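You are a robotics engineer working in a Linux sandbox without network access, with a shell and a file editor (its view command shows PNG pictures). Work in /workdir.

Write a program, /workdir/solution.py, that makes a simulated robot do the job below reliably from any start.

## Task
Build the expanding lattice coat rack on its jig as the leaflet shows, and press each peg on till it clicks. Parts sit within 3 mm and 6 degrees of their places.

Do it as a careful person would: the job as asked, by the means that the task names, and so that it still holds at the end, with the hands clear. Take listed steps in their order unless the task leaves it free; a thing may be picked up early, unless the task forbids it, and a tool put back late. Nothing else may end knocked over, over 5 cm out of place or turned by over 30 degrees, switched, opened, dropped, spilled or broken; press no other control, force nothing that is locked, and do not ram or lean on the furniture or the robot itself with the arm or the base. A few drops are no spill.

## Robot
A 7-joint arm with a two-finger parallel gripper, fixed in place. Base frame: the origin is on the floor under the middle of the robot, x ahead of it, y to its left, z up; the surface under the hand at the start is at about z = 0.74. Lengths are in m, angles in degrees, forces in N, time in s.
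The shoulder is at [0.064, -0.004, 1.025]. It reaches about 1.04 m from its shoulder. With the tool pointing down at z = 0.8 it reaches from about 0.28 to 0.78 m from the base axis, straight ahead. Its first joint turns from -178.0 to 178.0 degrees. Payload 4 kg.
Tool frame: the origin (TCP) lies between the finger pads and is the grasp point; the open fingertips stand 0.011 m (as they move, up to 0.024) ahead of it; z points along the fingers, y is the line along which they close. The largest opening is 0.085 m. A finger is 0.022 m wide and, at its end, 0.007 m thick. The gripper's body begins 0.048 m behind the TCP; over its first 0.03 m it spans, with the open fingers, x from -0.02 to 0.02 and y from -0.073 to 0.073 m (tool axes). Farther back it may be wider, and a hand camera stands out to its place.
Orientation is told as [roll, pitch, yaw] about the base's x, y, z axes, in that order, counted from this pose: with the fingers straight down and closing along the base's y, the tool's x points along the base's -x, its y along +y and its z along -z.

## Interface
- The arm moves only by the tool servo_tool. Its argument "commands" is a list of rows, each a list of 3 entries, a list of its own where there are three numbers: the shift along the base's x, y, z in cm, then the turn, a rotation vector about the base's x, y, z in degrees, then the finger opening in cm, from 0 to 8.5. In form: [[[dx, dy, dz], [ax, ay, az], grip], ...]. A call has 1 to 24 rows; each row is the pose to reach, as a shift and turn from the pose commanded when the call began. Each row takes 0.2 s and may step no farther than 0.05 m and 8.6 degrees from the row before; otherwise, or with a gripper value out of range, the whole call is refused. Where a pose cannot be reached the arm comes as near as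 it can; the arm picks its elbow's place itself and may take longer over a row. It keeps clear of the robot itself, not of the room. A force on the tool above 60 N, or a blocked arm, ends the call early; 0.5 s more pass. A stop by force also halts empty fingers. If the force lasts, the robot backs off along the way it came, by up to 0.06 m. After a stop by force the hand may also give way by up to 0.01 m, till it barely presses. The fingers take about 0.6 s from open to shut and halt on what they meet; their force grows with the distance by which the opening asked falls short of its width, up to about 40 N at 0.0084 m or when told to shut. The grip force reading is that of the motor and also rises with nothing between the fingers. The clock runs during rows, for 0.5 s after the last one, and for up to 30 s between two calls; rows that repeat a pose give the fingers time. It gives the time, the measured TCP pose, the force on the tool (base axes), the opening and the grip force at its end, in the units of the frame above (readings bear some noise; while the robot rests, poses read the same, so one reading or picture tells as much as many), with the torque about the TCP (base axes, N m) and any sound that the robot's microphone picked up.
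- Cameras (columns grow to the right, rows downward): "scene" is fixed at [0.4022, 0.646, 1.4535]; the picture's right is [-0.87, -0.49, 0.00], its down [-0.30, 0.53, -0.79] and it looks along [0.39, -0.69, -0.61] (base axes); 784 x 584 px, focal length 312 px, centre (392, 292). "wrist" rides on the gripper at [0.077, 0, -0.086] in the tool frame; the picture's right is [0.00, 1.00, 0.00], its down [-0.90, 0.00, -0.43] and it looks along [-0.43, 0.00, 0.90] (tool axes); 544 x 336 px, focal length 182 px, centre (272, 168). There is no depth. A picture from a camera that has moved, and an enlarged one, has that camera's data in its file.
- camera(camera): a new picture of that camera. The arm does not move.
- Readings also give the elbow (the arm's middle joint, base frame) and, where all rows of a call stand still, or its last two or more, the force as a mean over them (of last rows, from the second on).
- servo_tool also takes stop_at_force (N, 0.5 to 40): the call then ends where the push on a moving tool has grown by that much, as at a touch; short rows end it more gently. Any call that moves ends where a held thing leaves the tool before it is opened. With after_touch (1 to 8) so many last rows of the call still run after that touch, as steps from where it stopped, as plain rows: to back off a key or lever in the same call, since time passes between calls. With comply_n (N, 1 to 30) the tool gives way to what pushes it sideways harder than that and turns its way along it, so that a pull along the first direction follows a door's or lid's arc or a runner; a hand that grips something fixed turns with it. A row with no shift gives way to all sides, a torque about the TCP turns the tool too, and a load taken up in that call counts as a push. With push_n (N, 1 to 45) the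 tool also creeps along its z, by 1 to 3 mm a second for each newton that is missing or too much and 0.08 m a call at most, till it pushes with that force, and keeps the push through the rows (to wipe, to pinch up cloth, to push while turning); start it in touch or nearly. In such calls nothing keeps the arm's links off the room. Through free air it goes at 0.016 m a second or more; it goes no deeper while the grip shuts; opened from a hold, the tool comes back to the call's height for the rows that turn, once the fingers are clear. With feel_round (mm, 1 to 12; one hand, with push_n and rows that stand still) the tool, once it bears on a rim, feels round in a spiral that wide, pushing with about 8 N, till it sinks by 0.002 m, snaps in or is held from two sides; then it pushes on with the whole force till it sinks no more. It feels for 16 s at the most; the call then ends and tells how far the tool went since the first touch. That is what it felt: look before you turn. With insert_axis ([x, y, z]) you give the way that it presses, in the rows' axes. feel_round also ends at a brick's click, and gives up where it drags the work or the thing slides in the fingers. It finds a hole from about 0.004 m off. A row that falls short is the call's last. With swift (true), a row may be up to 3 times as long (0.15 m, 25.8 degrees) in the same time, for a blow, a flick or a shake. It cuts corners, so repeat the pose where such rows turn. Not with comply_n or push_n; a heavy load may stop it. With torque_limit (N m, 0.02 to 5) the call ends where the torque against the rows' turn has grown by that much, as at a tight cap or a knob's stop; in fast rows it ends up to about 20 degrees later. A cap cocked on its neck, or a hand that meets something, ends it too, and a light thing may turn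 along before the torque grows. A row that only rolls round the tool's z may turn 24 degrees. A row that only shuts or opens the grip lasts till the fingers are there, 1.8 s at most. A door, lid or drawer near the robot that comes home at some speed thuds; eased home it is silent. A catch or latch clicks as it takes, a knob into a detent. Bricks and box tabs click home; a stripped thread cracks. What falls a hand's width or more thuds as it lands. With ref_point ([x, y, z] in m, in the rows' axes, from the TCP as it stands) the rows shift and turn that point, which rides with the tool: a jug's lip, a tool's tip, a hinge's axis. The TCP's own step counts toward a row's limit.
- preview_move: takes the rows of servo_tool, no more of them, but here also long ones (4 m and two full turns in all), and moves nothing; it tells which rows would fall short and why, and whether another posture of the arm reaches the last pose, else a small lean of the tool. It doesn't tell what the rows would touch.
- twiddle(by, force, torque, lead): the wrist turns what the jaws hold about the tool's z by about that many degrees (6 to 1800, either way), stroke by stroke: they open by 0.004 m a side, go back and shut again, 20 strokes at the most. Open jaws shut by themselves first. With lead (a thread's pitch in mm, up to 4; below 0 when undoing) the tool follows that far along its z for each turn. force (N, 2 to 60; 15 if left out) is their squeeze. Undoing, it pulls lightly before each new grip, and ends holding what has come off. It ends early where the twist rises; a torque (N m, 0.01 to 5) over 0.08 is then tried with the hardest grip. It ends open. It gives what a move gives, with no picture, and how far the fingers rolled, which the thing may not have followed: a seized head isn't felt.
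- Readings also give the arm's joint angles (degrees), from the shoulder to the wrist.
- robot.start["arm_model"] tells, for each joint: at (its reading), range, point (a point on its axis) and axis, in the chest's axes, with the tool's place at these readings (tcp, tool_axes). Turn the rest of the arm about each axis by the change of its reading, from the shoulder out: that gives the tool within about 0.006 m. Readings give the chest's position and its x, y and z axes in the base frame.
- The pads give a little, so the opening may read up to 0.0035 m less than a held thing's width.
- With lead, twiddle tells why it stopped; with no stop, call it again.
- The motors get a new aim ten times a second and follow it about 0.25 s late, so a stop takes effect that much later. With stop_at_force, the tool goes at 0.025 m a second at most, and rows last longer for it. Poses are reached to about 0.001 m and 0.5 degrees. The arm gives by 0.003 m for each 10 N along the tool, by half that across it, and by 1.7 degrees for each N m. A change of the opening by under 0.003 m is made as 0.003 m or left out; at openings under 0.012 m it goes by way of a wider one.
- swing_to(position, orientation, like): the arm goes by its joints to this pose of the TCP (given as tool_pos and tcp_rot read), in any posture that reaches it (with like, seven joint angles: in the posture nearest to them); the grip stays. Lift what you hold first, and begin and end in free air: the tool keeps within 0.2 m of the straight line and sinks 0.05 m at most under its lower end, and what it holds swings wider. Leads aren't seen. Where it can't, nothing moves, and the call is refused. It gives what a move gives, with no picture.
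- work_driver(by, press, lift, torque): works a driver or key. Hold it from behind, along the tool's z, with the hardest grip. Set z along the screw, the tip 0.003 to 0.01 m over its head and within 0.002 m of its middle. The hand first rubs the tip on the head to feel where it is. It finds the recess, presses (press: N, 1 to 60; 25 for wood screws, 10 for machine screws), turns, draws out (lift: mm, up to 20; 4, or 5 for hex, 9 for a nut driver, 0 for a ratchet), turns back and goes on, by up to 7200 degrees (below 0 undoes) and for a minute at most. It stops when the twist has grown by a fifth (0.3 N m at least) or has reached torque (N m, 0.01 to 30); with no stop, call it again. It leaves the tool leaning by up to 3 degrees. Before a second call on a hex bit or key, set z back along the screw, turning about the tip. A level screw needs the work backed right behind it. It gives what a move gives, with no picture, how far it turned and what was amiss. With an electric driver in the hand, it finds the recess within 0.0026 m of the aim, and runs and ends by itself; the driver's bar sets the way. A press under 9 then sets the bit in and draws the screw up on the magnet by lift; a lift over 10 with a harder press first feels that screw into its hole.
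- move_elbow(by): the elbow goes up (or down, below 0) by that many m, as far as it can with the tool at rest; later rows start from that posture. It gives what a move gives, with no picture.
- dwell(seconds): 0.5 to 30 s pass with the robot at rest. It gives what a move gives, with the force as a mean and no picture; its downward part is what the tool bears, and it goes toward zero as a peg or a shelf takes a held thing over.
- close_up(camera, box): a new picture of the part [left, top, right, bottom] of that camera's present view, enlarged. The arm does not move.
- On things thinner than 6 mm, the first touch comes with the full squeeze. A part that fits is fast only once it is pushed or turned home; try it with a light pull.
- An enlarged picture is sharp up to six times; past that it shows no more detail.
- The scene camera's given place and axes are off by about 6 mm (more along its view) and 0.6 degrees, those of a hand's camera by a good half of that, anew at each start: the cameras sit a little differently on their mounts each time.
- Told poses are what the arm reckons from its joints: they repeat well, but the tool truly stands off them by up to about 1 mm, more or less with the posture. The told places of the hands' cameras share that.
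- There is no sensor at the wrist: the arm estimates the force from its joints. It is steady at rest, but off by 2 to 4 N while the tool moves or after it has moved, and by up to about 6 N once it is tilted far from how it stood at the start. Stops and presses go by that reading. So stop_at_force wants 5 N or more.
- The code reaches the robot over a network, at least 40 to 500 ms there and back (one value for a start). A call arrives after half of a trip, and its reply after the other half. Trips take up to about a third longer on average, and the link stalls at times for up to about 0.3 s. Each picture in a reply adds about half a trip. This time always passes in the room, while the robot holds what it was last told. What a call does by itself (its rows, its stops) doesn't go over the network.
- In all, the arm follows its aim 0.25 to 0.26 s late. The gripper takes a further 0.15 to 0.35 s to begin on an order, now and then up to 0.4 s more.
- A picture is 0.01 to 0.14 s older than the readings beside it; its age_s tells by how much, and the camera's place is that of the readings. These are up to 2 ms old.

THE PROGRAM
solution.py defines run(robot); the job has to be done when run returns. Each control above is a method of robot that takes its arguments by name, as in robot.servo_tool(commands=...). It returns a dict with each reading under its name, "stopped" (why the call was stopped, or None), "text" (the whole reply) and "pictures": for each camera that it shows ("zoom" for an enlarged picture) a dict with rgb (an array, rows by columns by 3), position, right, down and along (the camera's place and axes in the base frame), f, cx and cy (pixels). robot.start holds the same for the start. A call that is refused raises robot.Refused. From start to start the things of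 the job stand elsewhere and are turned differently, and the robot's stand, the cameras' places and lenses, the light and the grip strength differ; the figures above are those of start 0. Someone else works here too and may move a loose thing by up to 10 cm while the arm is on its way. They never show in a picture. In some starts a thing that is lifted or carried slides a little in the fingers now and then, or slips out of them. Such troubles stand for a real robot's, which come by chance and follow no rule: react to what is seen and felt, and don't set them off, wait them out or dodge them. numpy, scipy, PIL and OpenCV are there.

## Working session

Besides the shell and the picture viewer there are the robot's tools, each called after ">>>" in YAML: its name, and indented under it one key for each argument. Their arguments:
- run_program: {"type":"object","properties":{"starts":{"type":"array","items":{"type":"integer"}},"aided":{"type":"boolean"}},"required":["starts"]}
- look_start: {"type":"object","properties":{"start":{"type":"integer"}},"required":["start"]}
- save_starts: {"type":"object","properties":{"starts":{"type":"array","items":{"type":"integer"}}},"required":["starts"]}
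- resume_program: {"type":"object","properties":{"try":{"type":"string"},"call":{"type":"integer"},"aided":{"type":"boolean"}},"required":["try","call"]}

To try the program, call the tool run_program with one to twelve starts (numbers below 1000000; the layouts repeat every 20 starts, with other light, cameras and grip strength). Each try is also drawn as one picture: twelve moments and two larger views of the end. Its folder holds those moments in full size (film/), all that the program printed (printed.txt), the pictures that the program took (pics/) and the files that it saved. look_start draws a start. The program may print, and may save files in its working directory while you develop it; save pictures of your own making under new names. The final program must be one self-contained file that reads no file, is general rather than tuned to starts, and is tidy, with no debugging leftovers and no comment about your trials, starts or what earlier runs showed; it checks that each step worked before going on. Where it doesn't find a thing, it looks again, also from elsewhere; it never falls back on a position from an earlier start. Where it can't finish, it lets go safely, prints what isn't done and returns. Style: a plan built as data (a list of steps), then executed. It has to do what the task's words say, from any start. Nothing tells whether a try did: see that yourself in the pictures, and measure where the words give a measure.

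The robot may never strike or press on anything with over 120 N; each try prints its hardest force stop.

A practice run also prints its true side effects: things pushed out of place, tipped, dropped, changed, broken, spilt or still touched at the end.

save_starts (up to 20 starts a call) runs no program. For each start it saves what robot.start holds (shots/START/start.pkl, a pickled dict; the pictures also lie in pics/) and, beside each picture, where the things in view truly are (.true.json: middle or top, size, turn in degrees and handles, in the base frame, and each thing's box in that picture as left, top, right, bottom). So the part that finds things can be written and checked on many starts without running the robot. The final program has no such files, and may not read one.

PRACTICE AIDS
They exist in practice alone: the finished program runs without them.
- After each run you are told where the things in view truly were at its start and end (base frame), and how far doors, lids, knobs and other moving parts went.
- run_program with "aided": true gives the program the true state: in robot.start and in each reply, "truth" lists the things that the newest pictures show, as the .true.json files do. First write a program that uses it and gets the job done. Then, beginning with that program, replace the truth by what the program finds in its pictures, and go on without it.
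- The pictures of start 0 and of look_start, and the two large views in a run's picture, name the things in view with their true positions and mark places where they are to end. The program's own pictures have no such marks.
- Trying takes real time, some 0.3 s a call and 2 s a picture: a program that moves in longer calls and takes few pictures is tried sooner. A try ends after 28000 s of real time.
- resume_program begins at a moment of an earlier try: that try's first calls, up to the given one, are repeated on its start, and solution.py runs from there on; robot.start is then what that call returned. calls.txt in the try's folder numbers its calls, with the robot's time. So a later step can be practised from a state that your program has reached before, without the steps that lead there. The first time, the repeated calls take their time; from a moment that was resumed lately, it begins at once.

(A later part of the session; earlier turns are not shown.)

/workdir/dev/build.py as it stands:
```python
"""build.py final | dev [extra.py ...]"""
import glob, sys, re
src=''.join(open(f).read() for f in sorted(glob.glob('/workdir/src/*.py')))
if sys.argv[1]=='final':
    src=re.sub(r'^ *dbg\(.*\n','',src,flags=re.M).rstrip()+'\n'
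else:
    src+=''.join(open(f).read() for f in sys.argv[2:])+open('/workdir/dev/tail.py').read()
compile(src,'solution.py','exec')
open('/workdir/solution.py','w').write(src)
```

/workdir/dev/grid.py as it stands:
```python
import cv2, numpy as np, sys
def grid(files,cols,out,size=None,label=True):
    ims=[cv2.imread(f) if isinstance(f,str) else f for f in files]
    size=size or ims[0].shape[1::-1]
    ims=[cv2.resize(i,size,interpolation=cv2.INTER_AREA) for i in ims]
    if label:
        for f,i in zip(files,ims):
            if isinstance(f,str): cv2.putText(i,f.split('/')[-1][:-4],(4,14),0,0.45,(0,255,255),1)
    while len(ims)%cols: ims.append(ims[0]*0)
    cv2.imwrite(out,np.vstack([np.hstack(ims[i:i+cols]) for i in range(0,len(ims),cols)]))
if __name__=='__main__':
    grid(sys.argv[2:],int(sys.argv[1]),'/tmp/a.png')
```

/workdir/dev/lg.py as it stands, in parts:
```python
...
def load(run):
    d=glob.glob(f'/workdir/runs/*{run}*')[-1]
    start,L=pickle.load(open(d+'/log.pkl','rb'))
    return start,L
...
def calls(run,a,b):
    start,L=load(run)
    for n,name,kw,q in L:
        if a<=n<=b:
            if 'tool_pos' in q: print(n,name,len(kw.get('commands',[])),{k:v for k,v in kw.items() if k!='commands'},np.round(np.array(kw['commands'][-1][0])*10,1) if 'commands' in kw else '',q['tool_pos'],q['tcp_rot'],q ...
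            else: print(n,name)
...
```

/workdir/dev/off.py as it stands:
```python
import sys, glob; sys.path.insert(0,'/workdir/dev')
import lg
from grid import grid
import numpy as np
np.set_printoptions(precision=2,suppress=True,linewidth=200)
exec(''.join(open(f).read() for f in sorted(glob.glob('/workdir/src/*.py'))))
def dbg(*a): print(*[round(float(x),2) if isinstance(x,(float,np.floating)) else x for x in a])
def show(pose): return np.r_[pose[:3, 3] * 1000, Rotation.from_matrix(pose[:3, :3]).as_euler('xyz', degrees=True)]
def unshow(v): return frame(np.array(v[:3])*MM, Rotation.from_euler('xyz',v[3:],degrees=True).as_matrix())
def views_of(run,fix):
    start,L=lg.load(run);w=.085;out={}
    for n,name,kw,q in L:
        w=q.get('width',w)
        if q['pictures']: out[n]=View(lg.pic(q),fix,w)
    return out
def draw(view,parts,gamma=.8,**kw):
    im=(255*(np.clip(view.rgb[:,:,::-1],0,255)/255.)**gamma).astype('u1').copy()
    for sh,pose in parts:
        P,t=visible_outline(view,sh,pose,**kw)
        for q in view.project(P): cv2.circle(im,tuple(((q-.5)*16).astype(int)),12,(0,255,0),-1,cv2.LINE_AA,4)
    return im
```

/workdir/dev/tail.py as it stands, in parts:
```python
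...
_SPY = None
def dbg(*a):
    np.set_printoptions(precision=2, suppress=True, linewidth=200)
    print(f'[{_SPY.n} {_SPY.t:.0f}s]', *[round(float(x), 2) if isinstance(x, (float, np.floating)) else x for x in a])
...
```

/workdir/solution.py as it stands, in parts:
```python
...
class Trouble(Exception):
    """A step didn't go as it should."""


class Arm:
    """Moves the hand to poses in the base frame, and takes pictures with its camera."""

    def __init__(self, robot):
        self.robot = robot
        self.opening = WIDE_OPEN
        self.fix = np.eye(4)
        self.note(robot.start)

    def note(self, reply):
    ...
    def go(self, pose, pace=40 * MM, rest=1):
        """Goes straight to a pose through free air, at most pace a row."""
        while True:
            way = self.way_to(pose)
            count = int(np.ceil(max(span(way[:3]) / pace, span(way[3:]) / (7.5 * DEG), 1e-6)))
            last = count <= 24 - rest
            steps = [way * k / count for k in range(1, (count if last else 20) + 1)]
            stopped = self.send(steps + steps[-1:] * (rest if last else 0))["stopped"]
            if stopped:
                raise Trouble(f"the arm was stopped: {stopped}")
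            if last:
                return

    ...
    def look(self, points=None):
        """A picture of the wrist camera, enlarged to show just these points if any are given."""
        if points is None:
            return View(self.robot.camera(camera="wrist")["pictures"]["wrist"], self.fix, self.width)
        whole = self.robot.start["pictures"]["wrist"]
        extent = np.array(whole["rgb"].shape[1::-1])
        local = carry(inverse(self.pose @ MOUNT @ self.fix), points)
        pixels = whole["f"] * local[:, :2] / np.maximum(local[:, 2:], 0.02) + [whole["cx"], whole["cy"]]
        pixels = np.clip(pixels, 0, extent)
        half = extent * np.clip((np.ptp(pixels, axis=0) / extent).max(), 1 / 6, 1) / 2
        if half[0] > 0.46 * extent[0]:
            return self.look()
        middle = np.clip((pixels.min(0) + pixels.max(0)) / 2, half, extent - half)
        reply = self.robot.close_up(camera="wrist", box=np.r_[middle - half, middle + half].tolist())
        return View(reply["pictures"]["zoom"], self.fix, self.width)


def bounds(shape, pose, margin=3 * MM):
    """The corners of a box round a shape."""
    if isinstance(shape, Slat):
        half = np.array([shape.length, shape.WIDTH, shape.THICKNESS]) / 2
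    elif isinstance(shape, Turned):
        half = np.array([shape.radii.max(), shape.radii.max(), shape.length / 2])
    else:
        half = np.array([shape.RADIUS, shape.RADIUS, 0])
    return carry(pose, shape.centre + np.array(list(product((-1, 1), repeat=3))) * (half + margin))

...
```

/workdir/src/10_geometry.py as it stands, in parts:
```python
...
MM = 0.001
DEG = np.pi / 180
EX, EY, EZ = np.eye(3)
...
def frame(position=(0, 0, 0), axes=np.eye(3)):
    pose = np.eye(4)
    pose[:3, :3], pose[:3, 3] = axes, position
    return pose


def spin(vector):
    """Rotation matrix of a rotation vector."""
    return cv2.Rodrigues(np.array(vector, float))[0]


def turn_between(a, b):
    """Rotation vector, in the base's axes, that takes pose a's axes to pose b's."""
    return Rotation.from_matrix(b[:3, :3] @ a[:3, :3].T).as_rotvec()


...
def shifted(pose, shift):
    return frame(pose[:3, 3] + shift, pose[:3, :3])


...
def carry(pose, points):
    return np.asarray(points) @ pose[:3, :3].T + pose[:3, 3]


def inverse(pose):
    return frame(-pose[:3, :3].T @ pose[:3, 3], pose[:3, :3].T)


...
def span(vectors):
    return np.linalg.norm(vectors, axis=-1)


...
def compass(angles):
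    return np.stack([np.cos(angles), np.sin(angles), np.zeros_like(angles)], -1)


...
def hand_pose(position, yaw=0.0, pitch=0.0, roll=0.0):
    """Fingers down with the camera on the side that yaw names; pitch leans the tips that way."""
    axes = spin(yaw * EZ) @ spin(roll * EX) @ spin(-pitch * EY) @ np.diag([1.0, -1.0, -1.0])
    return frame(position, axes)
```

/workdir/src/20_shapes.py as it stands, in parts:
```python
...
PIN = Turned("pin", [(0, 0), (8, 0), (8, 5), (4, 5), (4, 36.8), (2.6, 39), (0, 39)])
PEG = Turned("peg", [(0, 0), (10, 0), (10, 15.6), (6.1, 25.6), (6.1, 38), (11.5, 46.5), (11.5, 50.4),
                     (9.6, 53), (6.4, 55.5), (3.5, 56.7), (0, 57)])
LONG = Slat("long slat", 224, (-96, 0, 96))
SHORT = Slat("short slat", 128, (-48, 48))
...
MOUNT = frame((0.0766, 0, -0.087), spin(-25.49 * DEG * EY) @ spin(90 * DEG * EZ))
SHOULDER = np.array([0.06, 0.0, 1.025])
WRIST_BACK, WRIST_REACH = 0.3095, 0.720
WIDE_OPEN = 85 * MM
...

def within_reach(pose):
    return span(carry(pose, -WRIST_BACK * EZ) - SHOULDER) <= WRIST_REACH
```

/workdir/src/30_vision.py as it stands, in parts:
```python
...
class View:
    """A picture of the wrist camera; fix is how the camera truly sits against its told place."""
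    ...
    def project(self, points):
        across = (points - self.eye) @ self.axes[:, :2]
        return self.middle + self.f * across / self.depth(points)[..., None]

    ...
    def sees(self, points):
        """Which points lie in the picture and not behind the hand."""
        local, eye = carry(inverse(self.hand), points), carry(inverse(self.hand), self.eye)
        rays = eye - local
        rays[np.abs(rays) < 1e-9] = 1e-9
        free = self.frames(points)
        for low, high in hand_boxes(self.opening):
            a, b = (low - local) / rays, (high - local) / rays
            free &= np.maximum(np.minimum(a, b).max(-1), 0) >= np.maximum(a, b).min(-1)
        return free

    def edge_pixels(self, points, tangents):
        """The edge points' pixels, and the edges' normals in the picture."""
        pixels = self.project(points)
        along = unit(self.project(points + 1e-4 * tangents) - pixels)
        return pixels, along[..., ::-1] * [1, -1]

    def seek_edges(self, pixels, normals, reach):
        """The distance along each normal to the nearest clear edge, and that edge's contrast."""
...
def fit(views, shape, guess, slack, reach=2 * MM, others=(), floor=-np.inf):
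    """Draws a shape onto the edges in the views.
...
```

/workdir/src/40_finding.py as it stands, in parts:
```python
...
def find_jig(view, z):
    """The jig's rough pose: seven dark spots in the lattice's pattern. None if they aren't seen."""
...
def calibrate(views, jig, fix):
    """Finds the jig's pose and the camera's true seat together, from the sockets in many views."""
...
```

View /tmp/a.png

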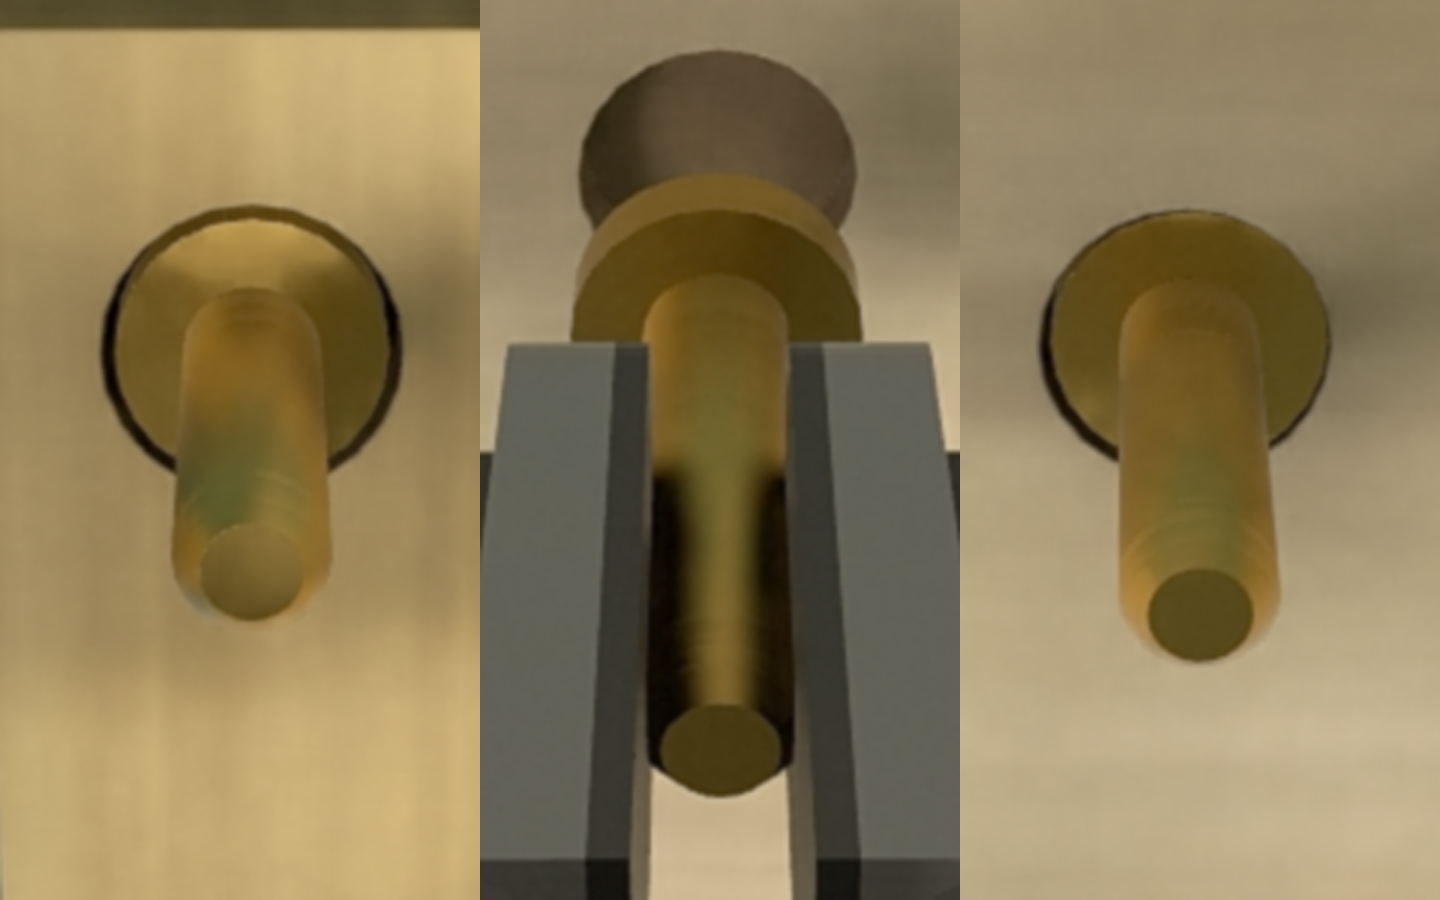

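```bash
cd /workdir; cat > /tmp/t1.py <<'E'
exec(open('dev/off.py').read())
fix=unshow([-0.32,-0.94,0.84,-0.03,-0.18,0.13])
V=views_of('007',fix)
def circ(v,c,R,a0,a1,reach=5,freeR=True,ax=np.eye(3)):
    c=np.array(c,float)
    an=np.linspace(a0,a1,60)*DEG
    for it,r in enumerate((reach,3,2,2)):
        P=c+R*compass(an)@ax.T;T=compass(an+np.pi/2)@ax.T
        px,n=v.edge_pixels(P,T);o,ct=v.seek_edges(px,n,r);q=px+n*o[:,None]
        f=lambda x:((v.project(c+[x[0]*MM,x[1]*MM,0]+(R+x[2]*MM*freeR)*compass(an)@ax.T)-q)*n).sum(1)
        s=least_squares(f,np.zeros(3),loss='cauchy',f_scale=.3);c=c+[s.x[0]*MM,s.x[1]*MM,0];R+=s.x[2]*MM*freeR
    return c*1000,round(R*1000,2),round(np.median(abs(s.fun)),2)
print('holder');
for n,p in ((35,(734.39,236.77)),(57,(711.31,192.71)),(79,(688.21,236.78)),(101,(665.11,192.7))):
    p=np.array(p)*MM
    print(n,'head',circ(V[n],[*p,.752],8*MM,-140,140,2),'tip',circ(V[n],[*p,.786],2.6*MM,-180,180,4),'rim',circ(V[n],[*p,.752],8.8*MM,-140,140,2))
for n,g,p in ((46,(734.5,237.,791.7,179.8,0.3,0.1),(734.39,236.77)),(68,(711.3,193.2,792.2,179.8,0.4,0.1),(711.31,192.71)),(90,(688.2,236.5,792.5,179.8,0.1,0.1),(688.21,236.78)),(112,(665.4,193.4,792.3,179.9,0.4,0.4),(665.11,192.7))):
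    v=V[n];pose=v.hand@inverse(unshow(g))@frame([p[0]*MM,p[1]*MM,.747]);print(n,'expected',show(pose))
    for nm,h,R,a,re in (('top',5,8,75,7),('bot',0,8,55,9),('base',5,4,60,7),('tip',39,2.6,180,7)):
        c=carry(pose,h*MM*EZ)
        for fr in (1,0):
            r=circ(v,c,R*MM,-a,a,re,fr);print('   ',nm,r[0]-c*1000,r[1:],end='')
        print()
E
python /tmp/t1.py
```

```text
holder
35 head (array([734.29, 236.78, 752.  ]), np.float64(8.04), np.float64(0.14)) tip (array([734.43, 236.74, 786.  ]), np.float64(2.6), np.float64(0.11)) rim (array([734.32, 236.78, 752.  ]), np.float64(8.87), np.float64(0.12))
57 head (array([711.2 , 192.72, 752.  ]), np.float64(8.04), np.float64(0.1)) tip (array([711.32, 192.69, 786.  ]), np.float64(2.59), np.float64(0.09)) rim (array([711.24, 192.73, 752.  ]), np.float64(8.88), np.float64(0.11))
79 head (array([688.12, 236.76, 752.  ]), np.float64(8.05), np.float64(0.09)) tip (array([688.27, 236.75, 786.  ]), np.float64(2.61), np.float64(0.11)) rim (array([688.17, 236.77, 752.  ]), np.float64(8.87), np.float64(0.12))
101 head (array([664.98, 192.69, 752.  ]), np.float64(8.05), np.float64(0.12)) tip (array([665.11, 192.66, 786.  ]), np.float64(2.61), np.float64(0.11)) rim (array([665.02, 192.71, 752.  ]), np.float64(8.87), np.float64(0.14))
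46 expected [719.05  42.48 767.9    0.05  -0.     0.04]
    top [-1.16  0.07  0.  ] (np.float64(8.06), np.float64(0.11))    top [-1.1   0.07  0.  ] (np.float64(8.0), np.float64(0.11))
    bot [-1.68  0.08  0.  ] (np.float64(8.08), np.float64(0.11))    bot [-1.59  0.08  0.  ] (np.float64(8.0), np.float64(0.13))
    base [-1.26  0.07  0.  ] (np.float64(4.14), np.float64(0.1))    base [-1.1   0.05  0.  ] (np.float64(4.0), np.float64(0.12))
    tip [-0.88  0.13  0.  ] (np.float64(2.61), np.float64(0.13))    tip [-0.88  0.13  0.  ] (np.float64(2.6), np.float64(0.14))
68 expected [718.77 -93.84 767.48  -0.12   0.32   0.03]
    top [-1.24  0.32  0.  ] (np.float64(8.07), np.float64(0.13))    top [-1.16  0.31  0.  ] (np.float64(8.0), np.float64(0.13))
    bot [-1.74  0.31  0.  ] (np.float64(8.09), np.float64(0.12))    bot [-1.64  0.31  0.  ] (np.float64(8.0), np.float64(0.13))
    base [-1.26  0.31  0.  ] (np.float64(4.07), np.float64(0.09))    base [-1.19  0.3   0.  ] (np.float64(4.0), np.float64(0.11))
    tip [-1.    0.41  0.  ] (np.float64(2.62), np.float64(0.09))    tip [-0.99  0.41  0.  ] (np.float64(2.6), np.float64(0.18))
90 expected [651.1  109.76 768.1    0.17  -0.1   -0.03]
    top [-1.12 -0.38  0.  ] (np.float64(8.08), np.float64(0.11))    top [-1.03 -0.39  0.  ] (np.float64(8.0), np.float64(0.12))
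    bot [-1.54 -0.37  0.  ] (np.float64(8.03), np.float64(0.12))    bot [-1.5  -0.37  0.  ] (np.float64(8.0), np.float64(0.1))
    base [-1.2  -0.39  0.  ] (np.float64(4.13), np.float64(0.11))    base [-1.04 -0.41  0.  ] (np.float64(4.0), np.float64(0.11))
    tip [-0.8  -0.41  0.  ] (np.float64(2.6), np.float64(0.16))    tip [-0.8  -0.41  0.  ] (np.float64(2.6), np.float64(0.14))
112 expected [652.21 -25.78 766.53  -0.12  -0.3    0.08]
    top [-1.1   0.53  0.  ] (np.float64(8.1), np.float64(0.11))    top [-0.98  0.53  0.  ] (np.float64(8.0), np.float64(0.16))
    bot [-1.61  0.51  0.  ] (np.float64(8.13), np.float64(0.1))    bot [-1.47  0.51  0.  ] (np.float64(8.0), np.float64(0.13))
    base [-1.11  0.52  0.  ] (np.float64(4.09), np.float64(0.07))    base [-1.    0.52  0.  ] (np.float64(4.0), np.float64(0.12))
    tip [-0.84  0.65  0.  ] (np.float64(2.61), np.float64(0.12))    tip [-0.84  0.65  0.  ] (np.float64(2.6), np.float64(0.15))
```

```bash
cd /workdir
python dev/lg.py pics 007 23 24 26 27 29 30 32 33 3
```

```text
(no output)
```

View /tmp/a.png

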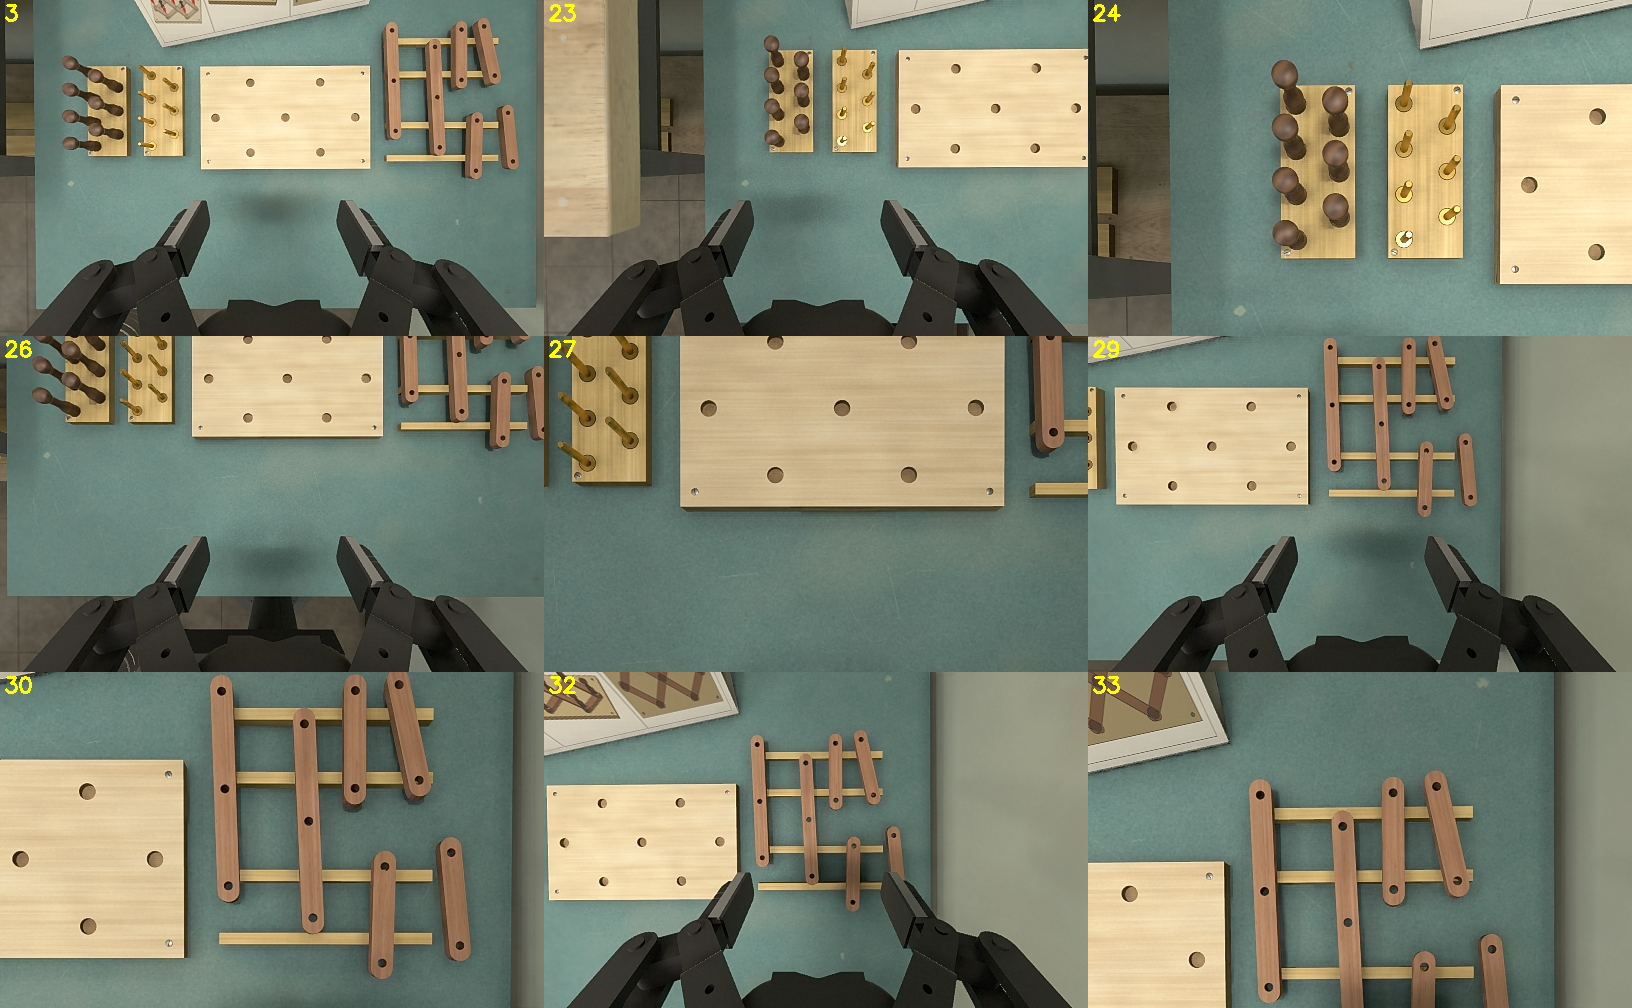

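```bash
cd /workdir; sed -i 's/^PIN = Turned.*/PIN = Turned("pin", [(0, 0), (7, 0), (8, 1), (8, 5), (4, 5), (4, 36.8), (2.6, 39), (0, 39)])/' src/20_shapes.py; cat > /tmp/t2.py <<'E'
exec(open('dev/off.py').read())
fix=unshow([-0.32,-0.94,0.84,-0.03,-0.18,0.13])
V=views_of('007',fix);ims=[]
for n,g,p in ((46,(734.5,237.,791.7,179.8,0.3,0.1),(734.65,236.77)),(68,(711.3,193.2,792.2,179.8,0.4,0.1),(711.57,192.71)),(90,(688.2,236.5,792.5,179.8,0.1,0.1),(688.47,236.78)),(112,(665.4,193.4,792.3,179.9,0.4,0.4),(665.37,192.7))):
    v=V[n];pose=v.hand@inverse(unshow(g))@frame([p[0]*MM,p[1]*MM,.74776])
    for sl in ((2,2,.001,.001,.001,.001),(2,2,.001,3,3,.001),(3,3,3,.001,.001,.001),(3,3,3,3,3,.001)):
        f=fit([v],PIN,pose,sl);print(n,show(inverse(pose)@f.pose)[:5],round(f.support,2),end=' | ')
    print();ims.append(cv2.resize(draw(v,[(PIN,f.pose)])[40:300,200:340],None,fx=2.7,fy=2.7))
cv2.imwrite('/tmp/a.png',np.hstack(ims))
E
python /tmp/t2.py
```

```text
46 [-0.88 -0.01 -0.    0.    0.  ] 0.79 | 46 [-0.95  0.15  0.01  1.17  0.35] 0.79 | 46 [-1.76  0.02 -1.5   0.   -0.  ] 0.89 | 46 [-3.27  0.13 -4.71  0.97 -1.87] 0.81 | 
68 [-0.96  0.28 -0.    0.    0.  ] 0.76 | 68 [-1.04  0.38  0.01  1.12  0.4 ] 0.71 | 68 [-1.73  0.3  -1.31  0.   -0.  ] 0.86 | 68 [-3.12  0.39 -4.32  1.   -1.95] 0.84 | 
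90 [-0.8 -0.3 -0.  -0.   0. ] 0.73 | 90 [-0.91 -0.42  0.02 -1.22  0.52] 0.76 | 90 [-1.62 -0.35 -1.41  0.   -0.  ] 0.78 | 90 [-3.36 -0.45 -5.16 -0.85 -2.2 ] 0.74 | 
112 [-0.76  0.46 -0.    0.    0.  ] 0.74 | 112 [-0.84  0.58  0.01  0.93  0.52] 0.74 | 112 [-1.4   0.49 -1.1  -0.   -0.  ] 0.79 | 112 [-2.45  0.53 -3.36  0.17 -1.48] 0.74 | 
```

View /tmp/a.png

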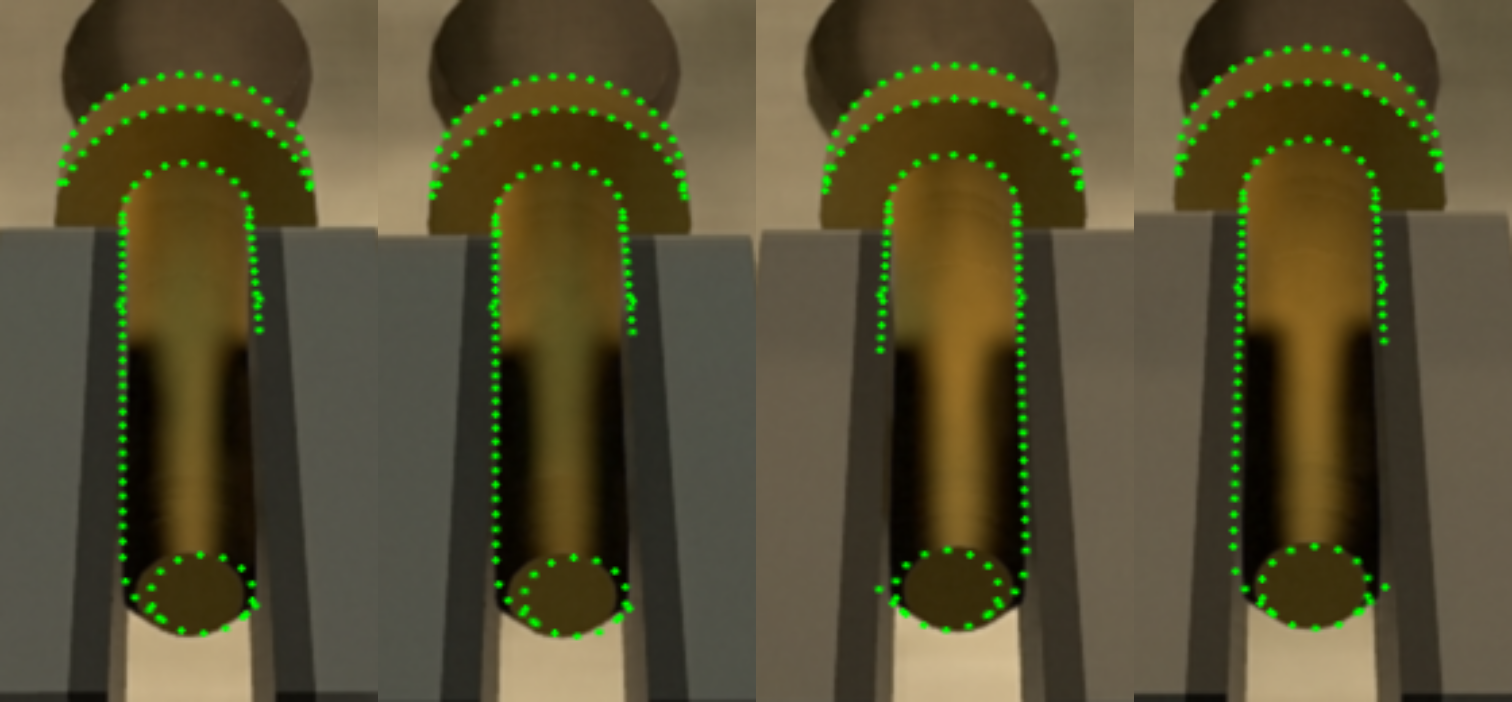

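```bash
cd /workdir; sed -i 's/for low, high in hand_boxes(self.opening):/for low, high in hand_boxes(self.opening - 2.5 * MM):/' src/30_vision.py; sed -i 's/((2,2,.001,.001,.001,.001),(2,2,.001,3,3,.001),(3,3,3,.001,.001,.001),(3,3,3,3,3,.001))/((2,2,.001,.001,.001,.001),(2,2,.001,.1,3,.001),(3,3,3,.001,.001,.001),(3,3,3,.1,3,.001))/' /tmp/t2.py; python /tmp/t2.py
```

```text
46 [-0.88  0.09 -0.   -0.    0.  ] 0.8 | 46 [-1.    0.09  0.01 -0.03  0.76] 1.0 | 46 [-1.59  0.09 -1.23 -0.    0.  ] 0.98 | 46 [-1.25  0.09 -0.51 -0.03  0.46] 1.0 | 
68 [-0.96  0.33 -0.   -0.    0.  ] 0.82 | 68 [-1.07  0.33  0.01 -0.07  0.68] 1.0 | 68 [-1.59  0.34 -1.09 -0.    0.  ] 1.0 | 68 [-1.16  0.33 -0.17 -0.07  0.58] 1.0 | 
90 [-0.8  -0.37 -0.    0.    0.  ] 0.81 | 90 [-0.92 -0.37  0.01  0.02  0.73] 1.0 | 90 [-1.5  -0.38 -1.22  0.    0.  ] 1.0 | 90 [-1.17 -0.37 -0.5   0.03  0.44] 1.0 | 
112 [-0.75  0.53 -0.   -0.    0.  ] 0.89 | 112 [-0.85  0.54  0.01 -0.11  0.56] 1.0 | 112 [-1.29  0.55 -0.92 -0.    0.  ] 0.99 | 112 [-0.97  0.54 -0.26 -0.11  0.41] 1.0 | 
```

```bash
cd /workdir
cat > src/50_arm.py <<'E'


# ---------------------------------------------------------------- the arm

class Trouble(Exception):
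    """A step didn't go as it should."""


class Arm:
    """Moves the hand to poses in the base frame, and takes pictures with its camera."""
    LEVEL = np.diag([-1.0, 1.0, -1.0])

    def __init__(self, robot):
        self.robot = robot
        self.opening = WIDE_OPEN
        self.fix = np.eye(4)
        self.note(robot.start)
        self.aim = self.pose

    def note(self, reply):
        axes = Rotation.from_euler("xyz", reply["tcp_rot"], degrees=True).as_matrix()
        self.pose = frame(reply["tool_pos"], axes @ self.LEVEL)
        self.width = reply["width"]
        return reply

    def swing(self, pose, like):
        angles = Rotation.from_matrix(pose[:3, :3] @ self.LEVEL).as_euler("xyz", degrees=True)
        self.note(self.robot.swing_to(position=pose[:3, 3].tolist(), orientation=angles.tolist(), like=like))
        self.aim = self.pose

    def send(self, poses, **options):
        """Runs one row for each pose, and keeps track of the pose that is commanded afterwards."""
        rows = [[((pose - self.aim)[:3, 3] * 100).tolist(), (turn_between(self.aim, pose) / DEG).tolist(),
                 float(self.opening * 100)] for pose in poses]
        reply = self.note(self.robot.servo_tool(commands=rows, **options))
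        cut_short = reply["stopped"] or "push_n" in options
        self.aim = self.pose if cut_short else poses[-1]
        return reply

    def line(self, pose, pace):
        """Poses on the straight way to a pose, at most pace apart."""
        shift, turn = (pose - self.aim)[:3, 3], turn_between(self.aim, pose)
        count = int(np.ceil(max(span(shift) / pace, span(turn) / (7.5 * DEG), 1e-6)))
        return [frame(self.aim[:3, 3] + share * shift, spin(share * turn) @ self.aim[:3, :3])
                for share in np.arange(1, count + 1) / count]

    def go(self, pose, pace=40 * MM, rest=0):
        """Goes straight to a pose through free air, and rests there for some rows."""
        poses = self.line(pose, pace) + [pose] * rest
        for first in range(0, len(poses), 20):
            stopped = self.send(poses[first:first + 20])["stopped"]
            if stopped:
                raise Trouble(f"the arm was stopped: {stopped}")
        if rest and span((self.pose - pose)[:3, 3]) > 0.7 * MM:
            self.aim = self.pose

    def feel(self, pose, force, pace=5 * MM):
        """Goes toward a pose till it meets a force, and tells whether it did."""
        return bool(self.send(self.line(pose, pace)[:24], stop_at_force=force)["stopped"])

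    def grip(self, opening):
        self.opening = opening
        self.send([self.aim] * 2)

    def look(self, points=None):
        """A picture of the wrist camera, enlarged to show just these points if any are given."""
        if points is None:
            return View(self.robot.camera(camera="wrist")["pictures"]["wrist"], self.fix, self.width)
        whole = self.robot.start["pictures"]["wrist"]
        extent = np.array(whole["rgb"].shape[1::-1])
        local = carry(inverse(self.pose @ MOUNT @ self.fix), points)
        pixels = whole["f"] * local[:, :2] / np.maximum(local[:, 2:], 0.02) + [whole["cx"], whole["cy"]]
        pixels = np.clip(pixels, 0, extent)
        half = extent * np.clip((np.ptp(pixels, axis=0) / extent).max(), 1 / 6, 1) / 2
        if half[0] > 0.46 * extent[0]:
            return self.look()
        middle = np.clip((pixels.min(0) + pixels.max(0)) / 2, half, extent - half)
        reply = self.robot.close_up(camera="wrist", box=np.r_[middle - half, middle + half].tolist())
        return View(reply["pictures"]["zoom"], self.fix, self.width)


def bounds(shape, pose, margin=3 * MM):
    """The corners of a box round a shape."""
    if isinstance(shape, Slat):
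        half = np.array([shape.length, shape.WIDTH, shape.THICKNESS]) / 2
    elif isinstance(shape, Turned):
        half = np.array([shape.radii.max(), shape.radii.max(), shape.length / 2])
    else:
        half = np.array([shape.RADIUS, shape.RADIUS, 0])
    return carry(pose, shape.centre + np.array(list(product((-1, 1), repeat=3))) * (half + margin))


def vantage(point, distance, aside=0.0):
    """A hand pose from which the camera looks down on a point, clear of the fingers."""
    for pitch in np.arange(5, 50, 5) * DEG:
        pose = hand_pose((0, 0, 0), pitch=pitch)
        ray = pose[:3, :3] @ spin(-6.5 * DEG * EY) @ EZ
        pose = shifted(pose, point + aside * EY - distance * ray - carry(pose, MOUNT[:3, 3]))
        if within_reach(pose, 5 * MM):
            break
    return pose
E
python - <<'E'
import re
p='/workdir/src/20_shapes.py';s=open(p).read()
s=s.replace('''def within_reach(pose):
    return span(carry(pose, -WRIST_BACK * EZ) - SHOULDER) <= WRIST_REACH''','''def within_reach(pose, margin=0.0):
    return span(carry(pose, -WRIST_BACK * EZ) - SHOULDER) <= WRIST_REACH - margin''')
open(p,'w').write(s)
E
cat > dev/exp3.py <<'E'

def setup(robot):
    arm = Arm(robot)
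    arm.swing(hand_pose((0.52, 0, 1.0)), [0, 25, 0, 90, 0, 65, 0])
    arm.go(vantage(np.array([0.6, 0, 0.755]), 0.35), rest=2)
    jig = find_jig(arm.look(), 0.755); dbg('jig', show(jig))
    views = []
    for x, y, z, yaw, pitch, roll in [(0,0,.14,0,0,0),(0,0,.1,-45,0,0),(0,0,.1,-90,0,0),(0,0,.11,0,0,-20),(0,0,.11,0,20,0),(0,0,.11,0,0,20),(0,0,.1,90,0,0),(0,0,.1,45,0,0),(-.04,0,.1,0,-12,0)]:
        arm.go(hand_pose(jig[:3, 3] + (x, y, z), yaw * DEG, pitch * DEG, roll * DEG), rest=3)
        views.append(arm.look())
    jig, arm.fix, err = calibrate(views, jig, arm.fix); dbg('jig', show(jig), 'fix', show(arm.fix), err)
    return arm, jig

def run(robot):
    arm, jig = setup(robot)
    meta = dict(jig=jig, fix=arm.fix, st=[], close=[])
    slats = {}
    for x, y in [(0, .3), (-.2, .25), (-.2, 0), (-.1, -.32), (.12, -.32)]:
        p = carry(jig, [x, y, 0])
        arm.go(vantage(p, 0.32), rest=2)
        arm.look(); n = _SPY.n
        for t in _SPY.truth or []:
            if 'slat' in t['name']: slats[tuple(t['centre'])] = t
        arm.look(p + np.array([[.125, .2, 0], [.125, -.2, 0], [-.125, .2, 0], [-.125, -.2, 0]]))
        meta['st'].append((n, _SPY.n))
    todo = [(LONG if 'long' in t['name'] else SHORT, frame(t['centre'], spin(t['yaw'] * DEG * EZ)), t) for t in slats.values()]
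    todo += [(PEG, frame((.734, .347, .747)), None), (PEG, frame((.665, .303, .747)), None), (PIN, frame((.665, .193, .747)), None)]
    for shape, pose, t in todo:
        c = carry(pose, shape.centre); d = max(0.2, 2.2 * shape.size); ns = []
        for aside in (0.45 * d * np.sign(-c[1]), 0):
            arm.go(vantage(c, d, aside), rest=2)
            arm.look(bounds(shape, pose, 15 * MM)); ns.append(_SPY.n)
        meta['close'].append((shape.name, pose, t, ns))
    _pickle.dump(meta, open('meta.pkl', 'wb')); dbg('done', len(slats))
E
python dev/build.py dev dev/exp3.py
```

```text
(no output)
```

>>> run_program:
  starts: [2,7,16,39]
  aided: true

```text
start 2: the program ran to its end; ended at 90 s after 72 calls; force stops 0; side effects: none; picture: runs/009_start2/film.png
truly, at the start (base frame, m): pivot pin middle [0.596, 0.237, 0.766], turned -90.0 degrees; pivot pin middle [0.642, 0.237, 0.766], turned -90.0 degrees; pivot pin middle [0.688, 0.237, 0.766], turned -90.0 degrees; pivot pin middle [0.734, 0.237, 0.766], turned -90.0 degrees; pivot pin middle [0.619, 0.193, 0.766], turned -90.0 degrees; pivot pin middle [0.665, 0.193, 0.766], turned -90.0 degrees; pivot pin middle [0.711, 0.193, 0.766], turned -90.0 degrees; short slat middle [0.826, -0.443, 0.753], turned 8.0 degrees; long slat middle [0.684, -0.319, 0.755], turned 2.0 degrees; short slat middle [0.611, -0.456, 0.75], turned 4.0 degrees; short slat middle [0.765, -0.385, 0.755], turned 6.0 degrees; long slat middle [0.653, -0.226, 0.755], turned -1.0 degrees; short slat middle [0.594, -0.381, 0.755], turned 10.0 degrees; coat peg middle [0.596, 0.347, 0.775], turned 0.0 degrees; coat peg middle [0.642, 0.347, 0.775], turned 0.0 degrees; coat peg middle [0.688, 0.347,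 0.775], turned 0.0 degrees
truly, at the end (base frame, m): pivot pin middle [0.596, 0.237, 0.766], turned -90.0 degrees; pivot pin middle [0.642, 0.237, 0.766], turned -90.0 degrees; pivot pin middle [0.688, 0.237, 0.766], turned -90.0 degrees; pivot pin middle [0.734, 0.237, 0.766], turned -90.0 degrees; pivot pin middle [0.619, 0.193, 0.766], turned -90.0 degrees; pivot pin middle [0.665, 0.193, 0.766], turned -90.0 degrees; pivot pin middle [0.711, 0.193, 0.766], turned -90.0 degrees; short slat middle [0.826, -0.443, 0.753], turned 8.0 degrees; long slat middle [0.684, -0.319, 0.755], turned 2.0 degrees; short slat middle [0.611, -0.456, 0.75], turned 4.0 degrees; short slat middle [0.765, -0.385, 0.755], turned 6.0 degrees; long slat middle [0.653, -0.226, 0.755], turned -1.0 degrees; short slat middle [0.594, -0.381, 0.755], turned 10.0 degrees; coat peg middle [0.596, 0.347, 0.775], turned 0.0 degrees; coat peg middle [0.642, 0.347, 0.775], turned 0.0 degrees; coat peg middle [0.688, 0.347, 0.775], turned 0.0 degrees
[3 9s] jig [649.93 -21.66 755.61   0.     0.     0.  ]
[21 35s] jig [650.24 -25.11 755.51  -0.06  -0.04  -0.03] fix [ 5.13  0.38 -1.08 -0.02 -0.13 -0.06] 0.21
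[72 90s] done 6

start 7: the program ran to its end; ended at 89 s after 72 calls; force stops 0; side effects: none; picture: runs/009_start7/film.png
truly, at the start (base frame, m): pivot pin middle [0.596, 0.237, 0.766], turned -90.0 degrees; pivot pin middle [0.642, 0.237, 0.766], turned -90.0 degrees; pivot pin middle [0.688, 0.237, 0.766], turned -90.0 degrees; pivot pin middle [0.734, 0.237, 0.766], turned -90.0 degrees; pivot pin middle [0.619, 0.193, 0.766], turned -90.0 degrees; pivot pin middle [0.666, 0.193, 0.766], turned -93.0 degrees; pivot pin middle [0.711, 0.193, 0.766], turned -90.0 degrees; short slat middle [0.82, -0.442, 0.753], turned -2.0 degrees; long slat middle [0.751, -0.306, 0.755], turned 8.0 degrees; short slat middle [0.617, -0.454, 0.75], turned 1.0 degrees; short slat middle [0.836, -0.378, 0.752], turned 5.0 degrees; long slat middle [0.615, -0.216, 0.75], turned -1.0 degrees; short slat middle [0.545, -0.309, 0.752], turned -33.0 degrees; coat peg middle [0.596, 0.347, 0.775], turned 0.0 degrees; coat peg middle [0.642, 0.347, 0.775], turned 0.0 degrees; coat peg middle [0.688, 0.347, 0.775], turned 0.0 degrees
truly, at the end (base frame, m): pivot pin middle [0.596, 0.237, 0.766], turned -90.0 degrees; pivot pin middle [0.642, 0.237, 0.766], turned -90.0 degrees; pivot pin middle [0.688, 0.237, 0.766], turned -90.0 degrees; pivot pin middle [0.734, 0.237, 0.766], turned -90.0 degrees; pivot pin middle [0.619, 0.193, 0.766], turned -90.0 degrees; pivot pin middle [0.666, 0.193, 0.766], turned -93.0 degrees; pivot pin middle [0.711, 0.193, 0.766], turned -90.0 degrees; long slat middle [0.751, -0.306, 0.755], turned 8.0 degrees; short slat middle [0.617, -0.454, 0.75], turned 1.0 degrees; long slat middle [0.615, -0.216, 0.75],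 turned -1.0 degrees; short slat middle [0.545, -0.309, 0.752], turned -33.0 degrees; coat peg middle [0.596, 0.347, 0.775], turned 0.0 degrees; coat peg middle [0.642, 0.347, 0.775], turned 0.0 degrees; coat peg middle [0.688, 0.347, 0.775], turned 0.0 degrees; coat peg middle [0.734, 0.347, 0.775], turned 0.0 degrees; coat peg middle [0.619, 0.303, 0.775], turned 0.0 degrees
[3 8s] jig [652.73 -25.56 761.92   0.     0.     0.  ]
[21 34s] jig [650.13 -25.41 756.04  -0.03   0.04  -0.19] fix [ 1.42  1.5   5.    0.01 -0.3   0.11] 0.19
[72 89s] done 6

start 16: the program ran to its end; ended at 90 s after 72 calls; force stops 0; side effects: none; picture: runs/009_start16/film.png
truly, at the start (base frame, m): pivot pin middle [0.596, 0.237, 0.766], turned -90.0 degrees; pivot pin middle [0.642, 0.237, 0.766], turned -90.0 degrees; pivot pin middle [0.688, 0.237, 0.766], turned -90.0 degrees; pivot pin middle [0.734, 0.237, 0.766], turned -90.0 degrees; pivot pin middle [0.619, 0.193, 0.766], turned -90.0 degrees; pivot pin middle [0.665, 0.193, 0.766], turned -90.0 degrees; pivot pin middle [0.711, 0.193, 0.766], turned -90.0 degrees; short slat middle [0.788, -0.455, 0.75], turned 4.0 degrees; long slat middle [0.686, -0.309, 0.755], turned -2.0 degrees; short slat middle [0.539, -0.431, 0.752], turned 10.0 degrees; short slat middle [0.901, -0.273, 0.745], turned 5.0 degrees; long slat middle [0.685, -0.25, 0.755], turned 0.0 degrees; short slat middle [0.623, -0.371, 0.755], turned -3.0 degrees; coat peg middle [0.596, 0.347, 0.775], turned 0.0 degrees; coat peg middle [0.642, 0.347, 0.775], turned 0.0 degrees; coat peg middle [0.688, 0.347, 0.775], turned 0.0 degrees
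truly, at the end (base frame, m): pivot pin middle [0.596, 0.237, 0.766], turned -90.0 degrees; pivot pin middle [0.642, 0.237, 0.766], turned -90.0 degrees; pivot pin middle [0.688, 0.237, 0.766], turned -90.0 degrees; pivot pin middle [0.734, 0.237, 0.766], turned -90.0 degrees; pivot pin middle [0.619, 0.193, 0.766], turned -90.0 degrees; pivot pin middle [0.665, 0.193, 0.766], turned -90.0 degrees; pivot pin middle [0.711, 0.193, 0.766], turned -90.0 degrees; short slat middle [0.788, -0.455, 0.75], turned 4.0 degrees; long slat middle [0.686, -0.309, 0.755], turned -2.0 degrees; short slat middle [0.539, -0.431, 0.752], turned 10.0 degrees; short slat middle [0.901, -0.273, 0.745], turned 5.0 degrees; long slat middle [0.685, -0.25, 0.755], turned 0.0 degrees; short slat middle [0.623, -0.371, 0.755], turned -3.0 degrees; coat peg middle [0.596, 0.347, 0.775], turned 0.0 degrees; coat peg middle [0.642, 0.347, 0.775], turned 0.0 degrees; coat peg middle [0.688, 0.347, 0.775], turned 0.0 degrees
[3 10s] jig [649.43 -21.56 755.61   0.     0.    -0.21]
[21 35s] jig [650.59 -24.45 755.71  -0.04  -0.1    0.06] fix [ 2.13 -0.86 -1.47 -0.11  0.26 -0.14] 0.17
[72 90s] done 6

start 39: the program ran to its end; ended at 94 s after 72 calls; force stops 0; side effects: none; picture: runs/009_start39/film.png
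truly, at the start (base frame, m): pivot pin middle [0.596, 0.237, 0.766], turned -90.0 degrees; pivot pin middle [0.642, 0.237, 0.766], turned -90.0 degrees; pivot pin middle [0.688, 0.237, 0.766], turned -90.0 degrees; pivot pin middle [0.734, 0.237, 0.766], turned -90.0 degrees; pivot pin middle [0.619, 0.193, 0.766], turned -90.0 degrees; pivot pin middle [0.665, 0.193, 0.766], turned -90.0 degrees; pivot pin middle [0.711, 0.193, 0.766], turned -90.0 degrees; short slat middle [0.774, -0.428, 0.755], turned 28.0 degrees; long slat middle [0.719, -0.304, 0.755], turned 3.0 degrees; short slat middle [0.588, -0.454, 0.75], turned 0.0 degrees; short slat middle [0.765, -0.349, 0.755], turned -1.0 degrees; long slat middle [0.624, -0.228, 0.755], turned -7.0 degrees; short slat middle [0.52, -0.343, 0.751], turned 10.0 degrees; coat peg middle [0.596, 0.347, 0.775], turned 0.0 degrees; coat peg middle [0.642, 0.347, 0.775], turned 0.0 degrees; coat peg middle [0.688, 0.347, 0.775], turned 0.0 degrees
truly, at the end (base frame, m): pivot pin middle [0.596, 0.237, 0.766], turned -90.0 degrees; pivot pin middle [0.642, 0.237, 0.766], turned -90.0 degrees; pivot pin middle [0.688, 0.237, 0.766], turned -90.0 degrees; pivot pin middle [0.734, 0.237, 0.766], turned -90.0 degrees; pivot pin middle [0.619, 0.193, 0.766], turned -90.0 degrees; pivot pin middle [0.665, 0.193, 0.766], turned -90.0 degrees; pivot pin middle [0.711, 0.193, 0.766], turned -90.0 degrees; short slat middle [0.774, -0.428, 0.755], turned 28.0 degrees; long slat middle [0.719, -0.304, 0.755], turned 3.0 degrees; short slat middle [0.588, -0.454, 0.75], turned 0.0 degrees; short slat middle [0.765, -0.349, 0.755], turned -1.0 degrees; long slat middle [0.624, -0.228, 0.755], turned -7.0 degrees; short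 slat middle [0.52, -0.343, 0.751], turned 10.0 degrees; coat peg middle [0.596, 0.347, 0.775], turned 0.0 degrees; coat peg middle [0.642, 0.347, 0.775], turned 0.0 degrees; coat peg middle [0.688, 0.347, 0.775], turned 0.0 degrees
[3 9s] jig [652.01 -27.06 758.15   0.     0.     0.  ]
[21 36s] jig [649.48 -25.24 755.88   0.01  -0.06  -0.05] fix [-1.14 -1.01  0.61 -0.48 -0.06 -0.05] 0.15
[72 94s] done 6
```

```bash
cd /workdir; cat > /tmp/t3.py <<'E'
exec(open('dev/off.py').read())
import pickle
ims=[]
for st in (2,7,16,39):
    run=f'009_start{st}';m=pickle.load(open(f'runs/{run}/meta.pkl','rb'));V=views_of(run,m['fix'])
    for n in (m['st'][0][1],m['st'][3][0],m['st'][4][1]): ims.append(draw(V[n],[],1.0))
grid(ims,3,'/tmp/a.png',size=(544,336))
E
python /tmp/t3.py
```

```text
(no output)
```

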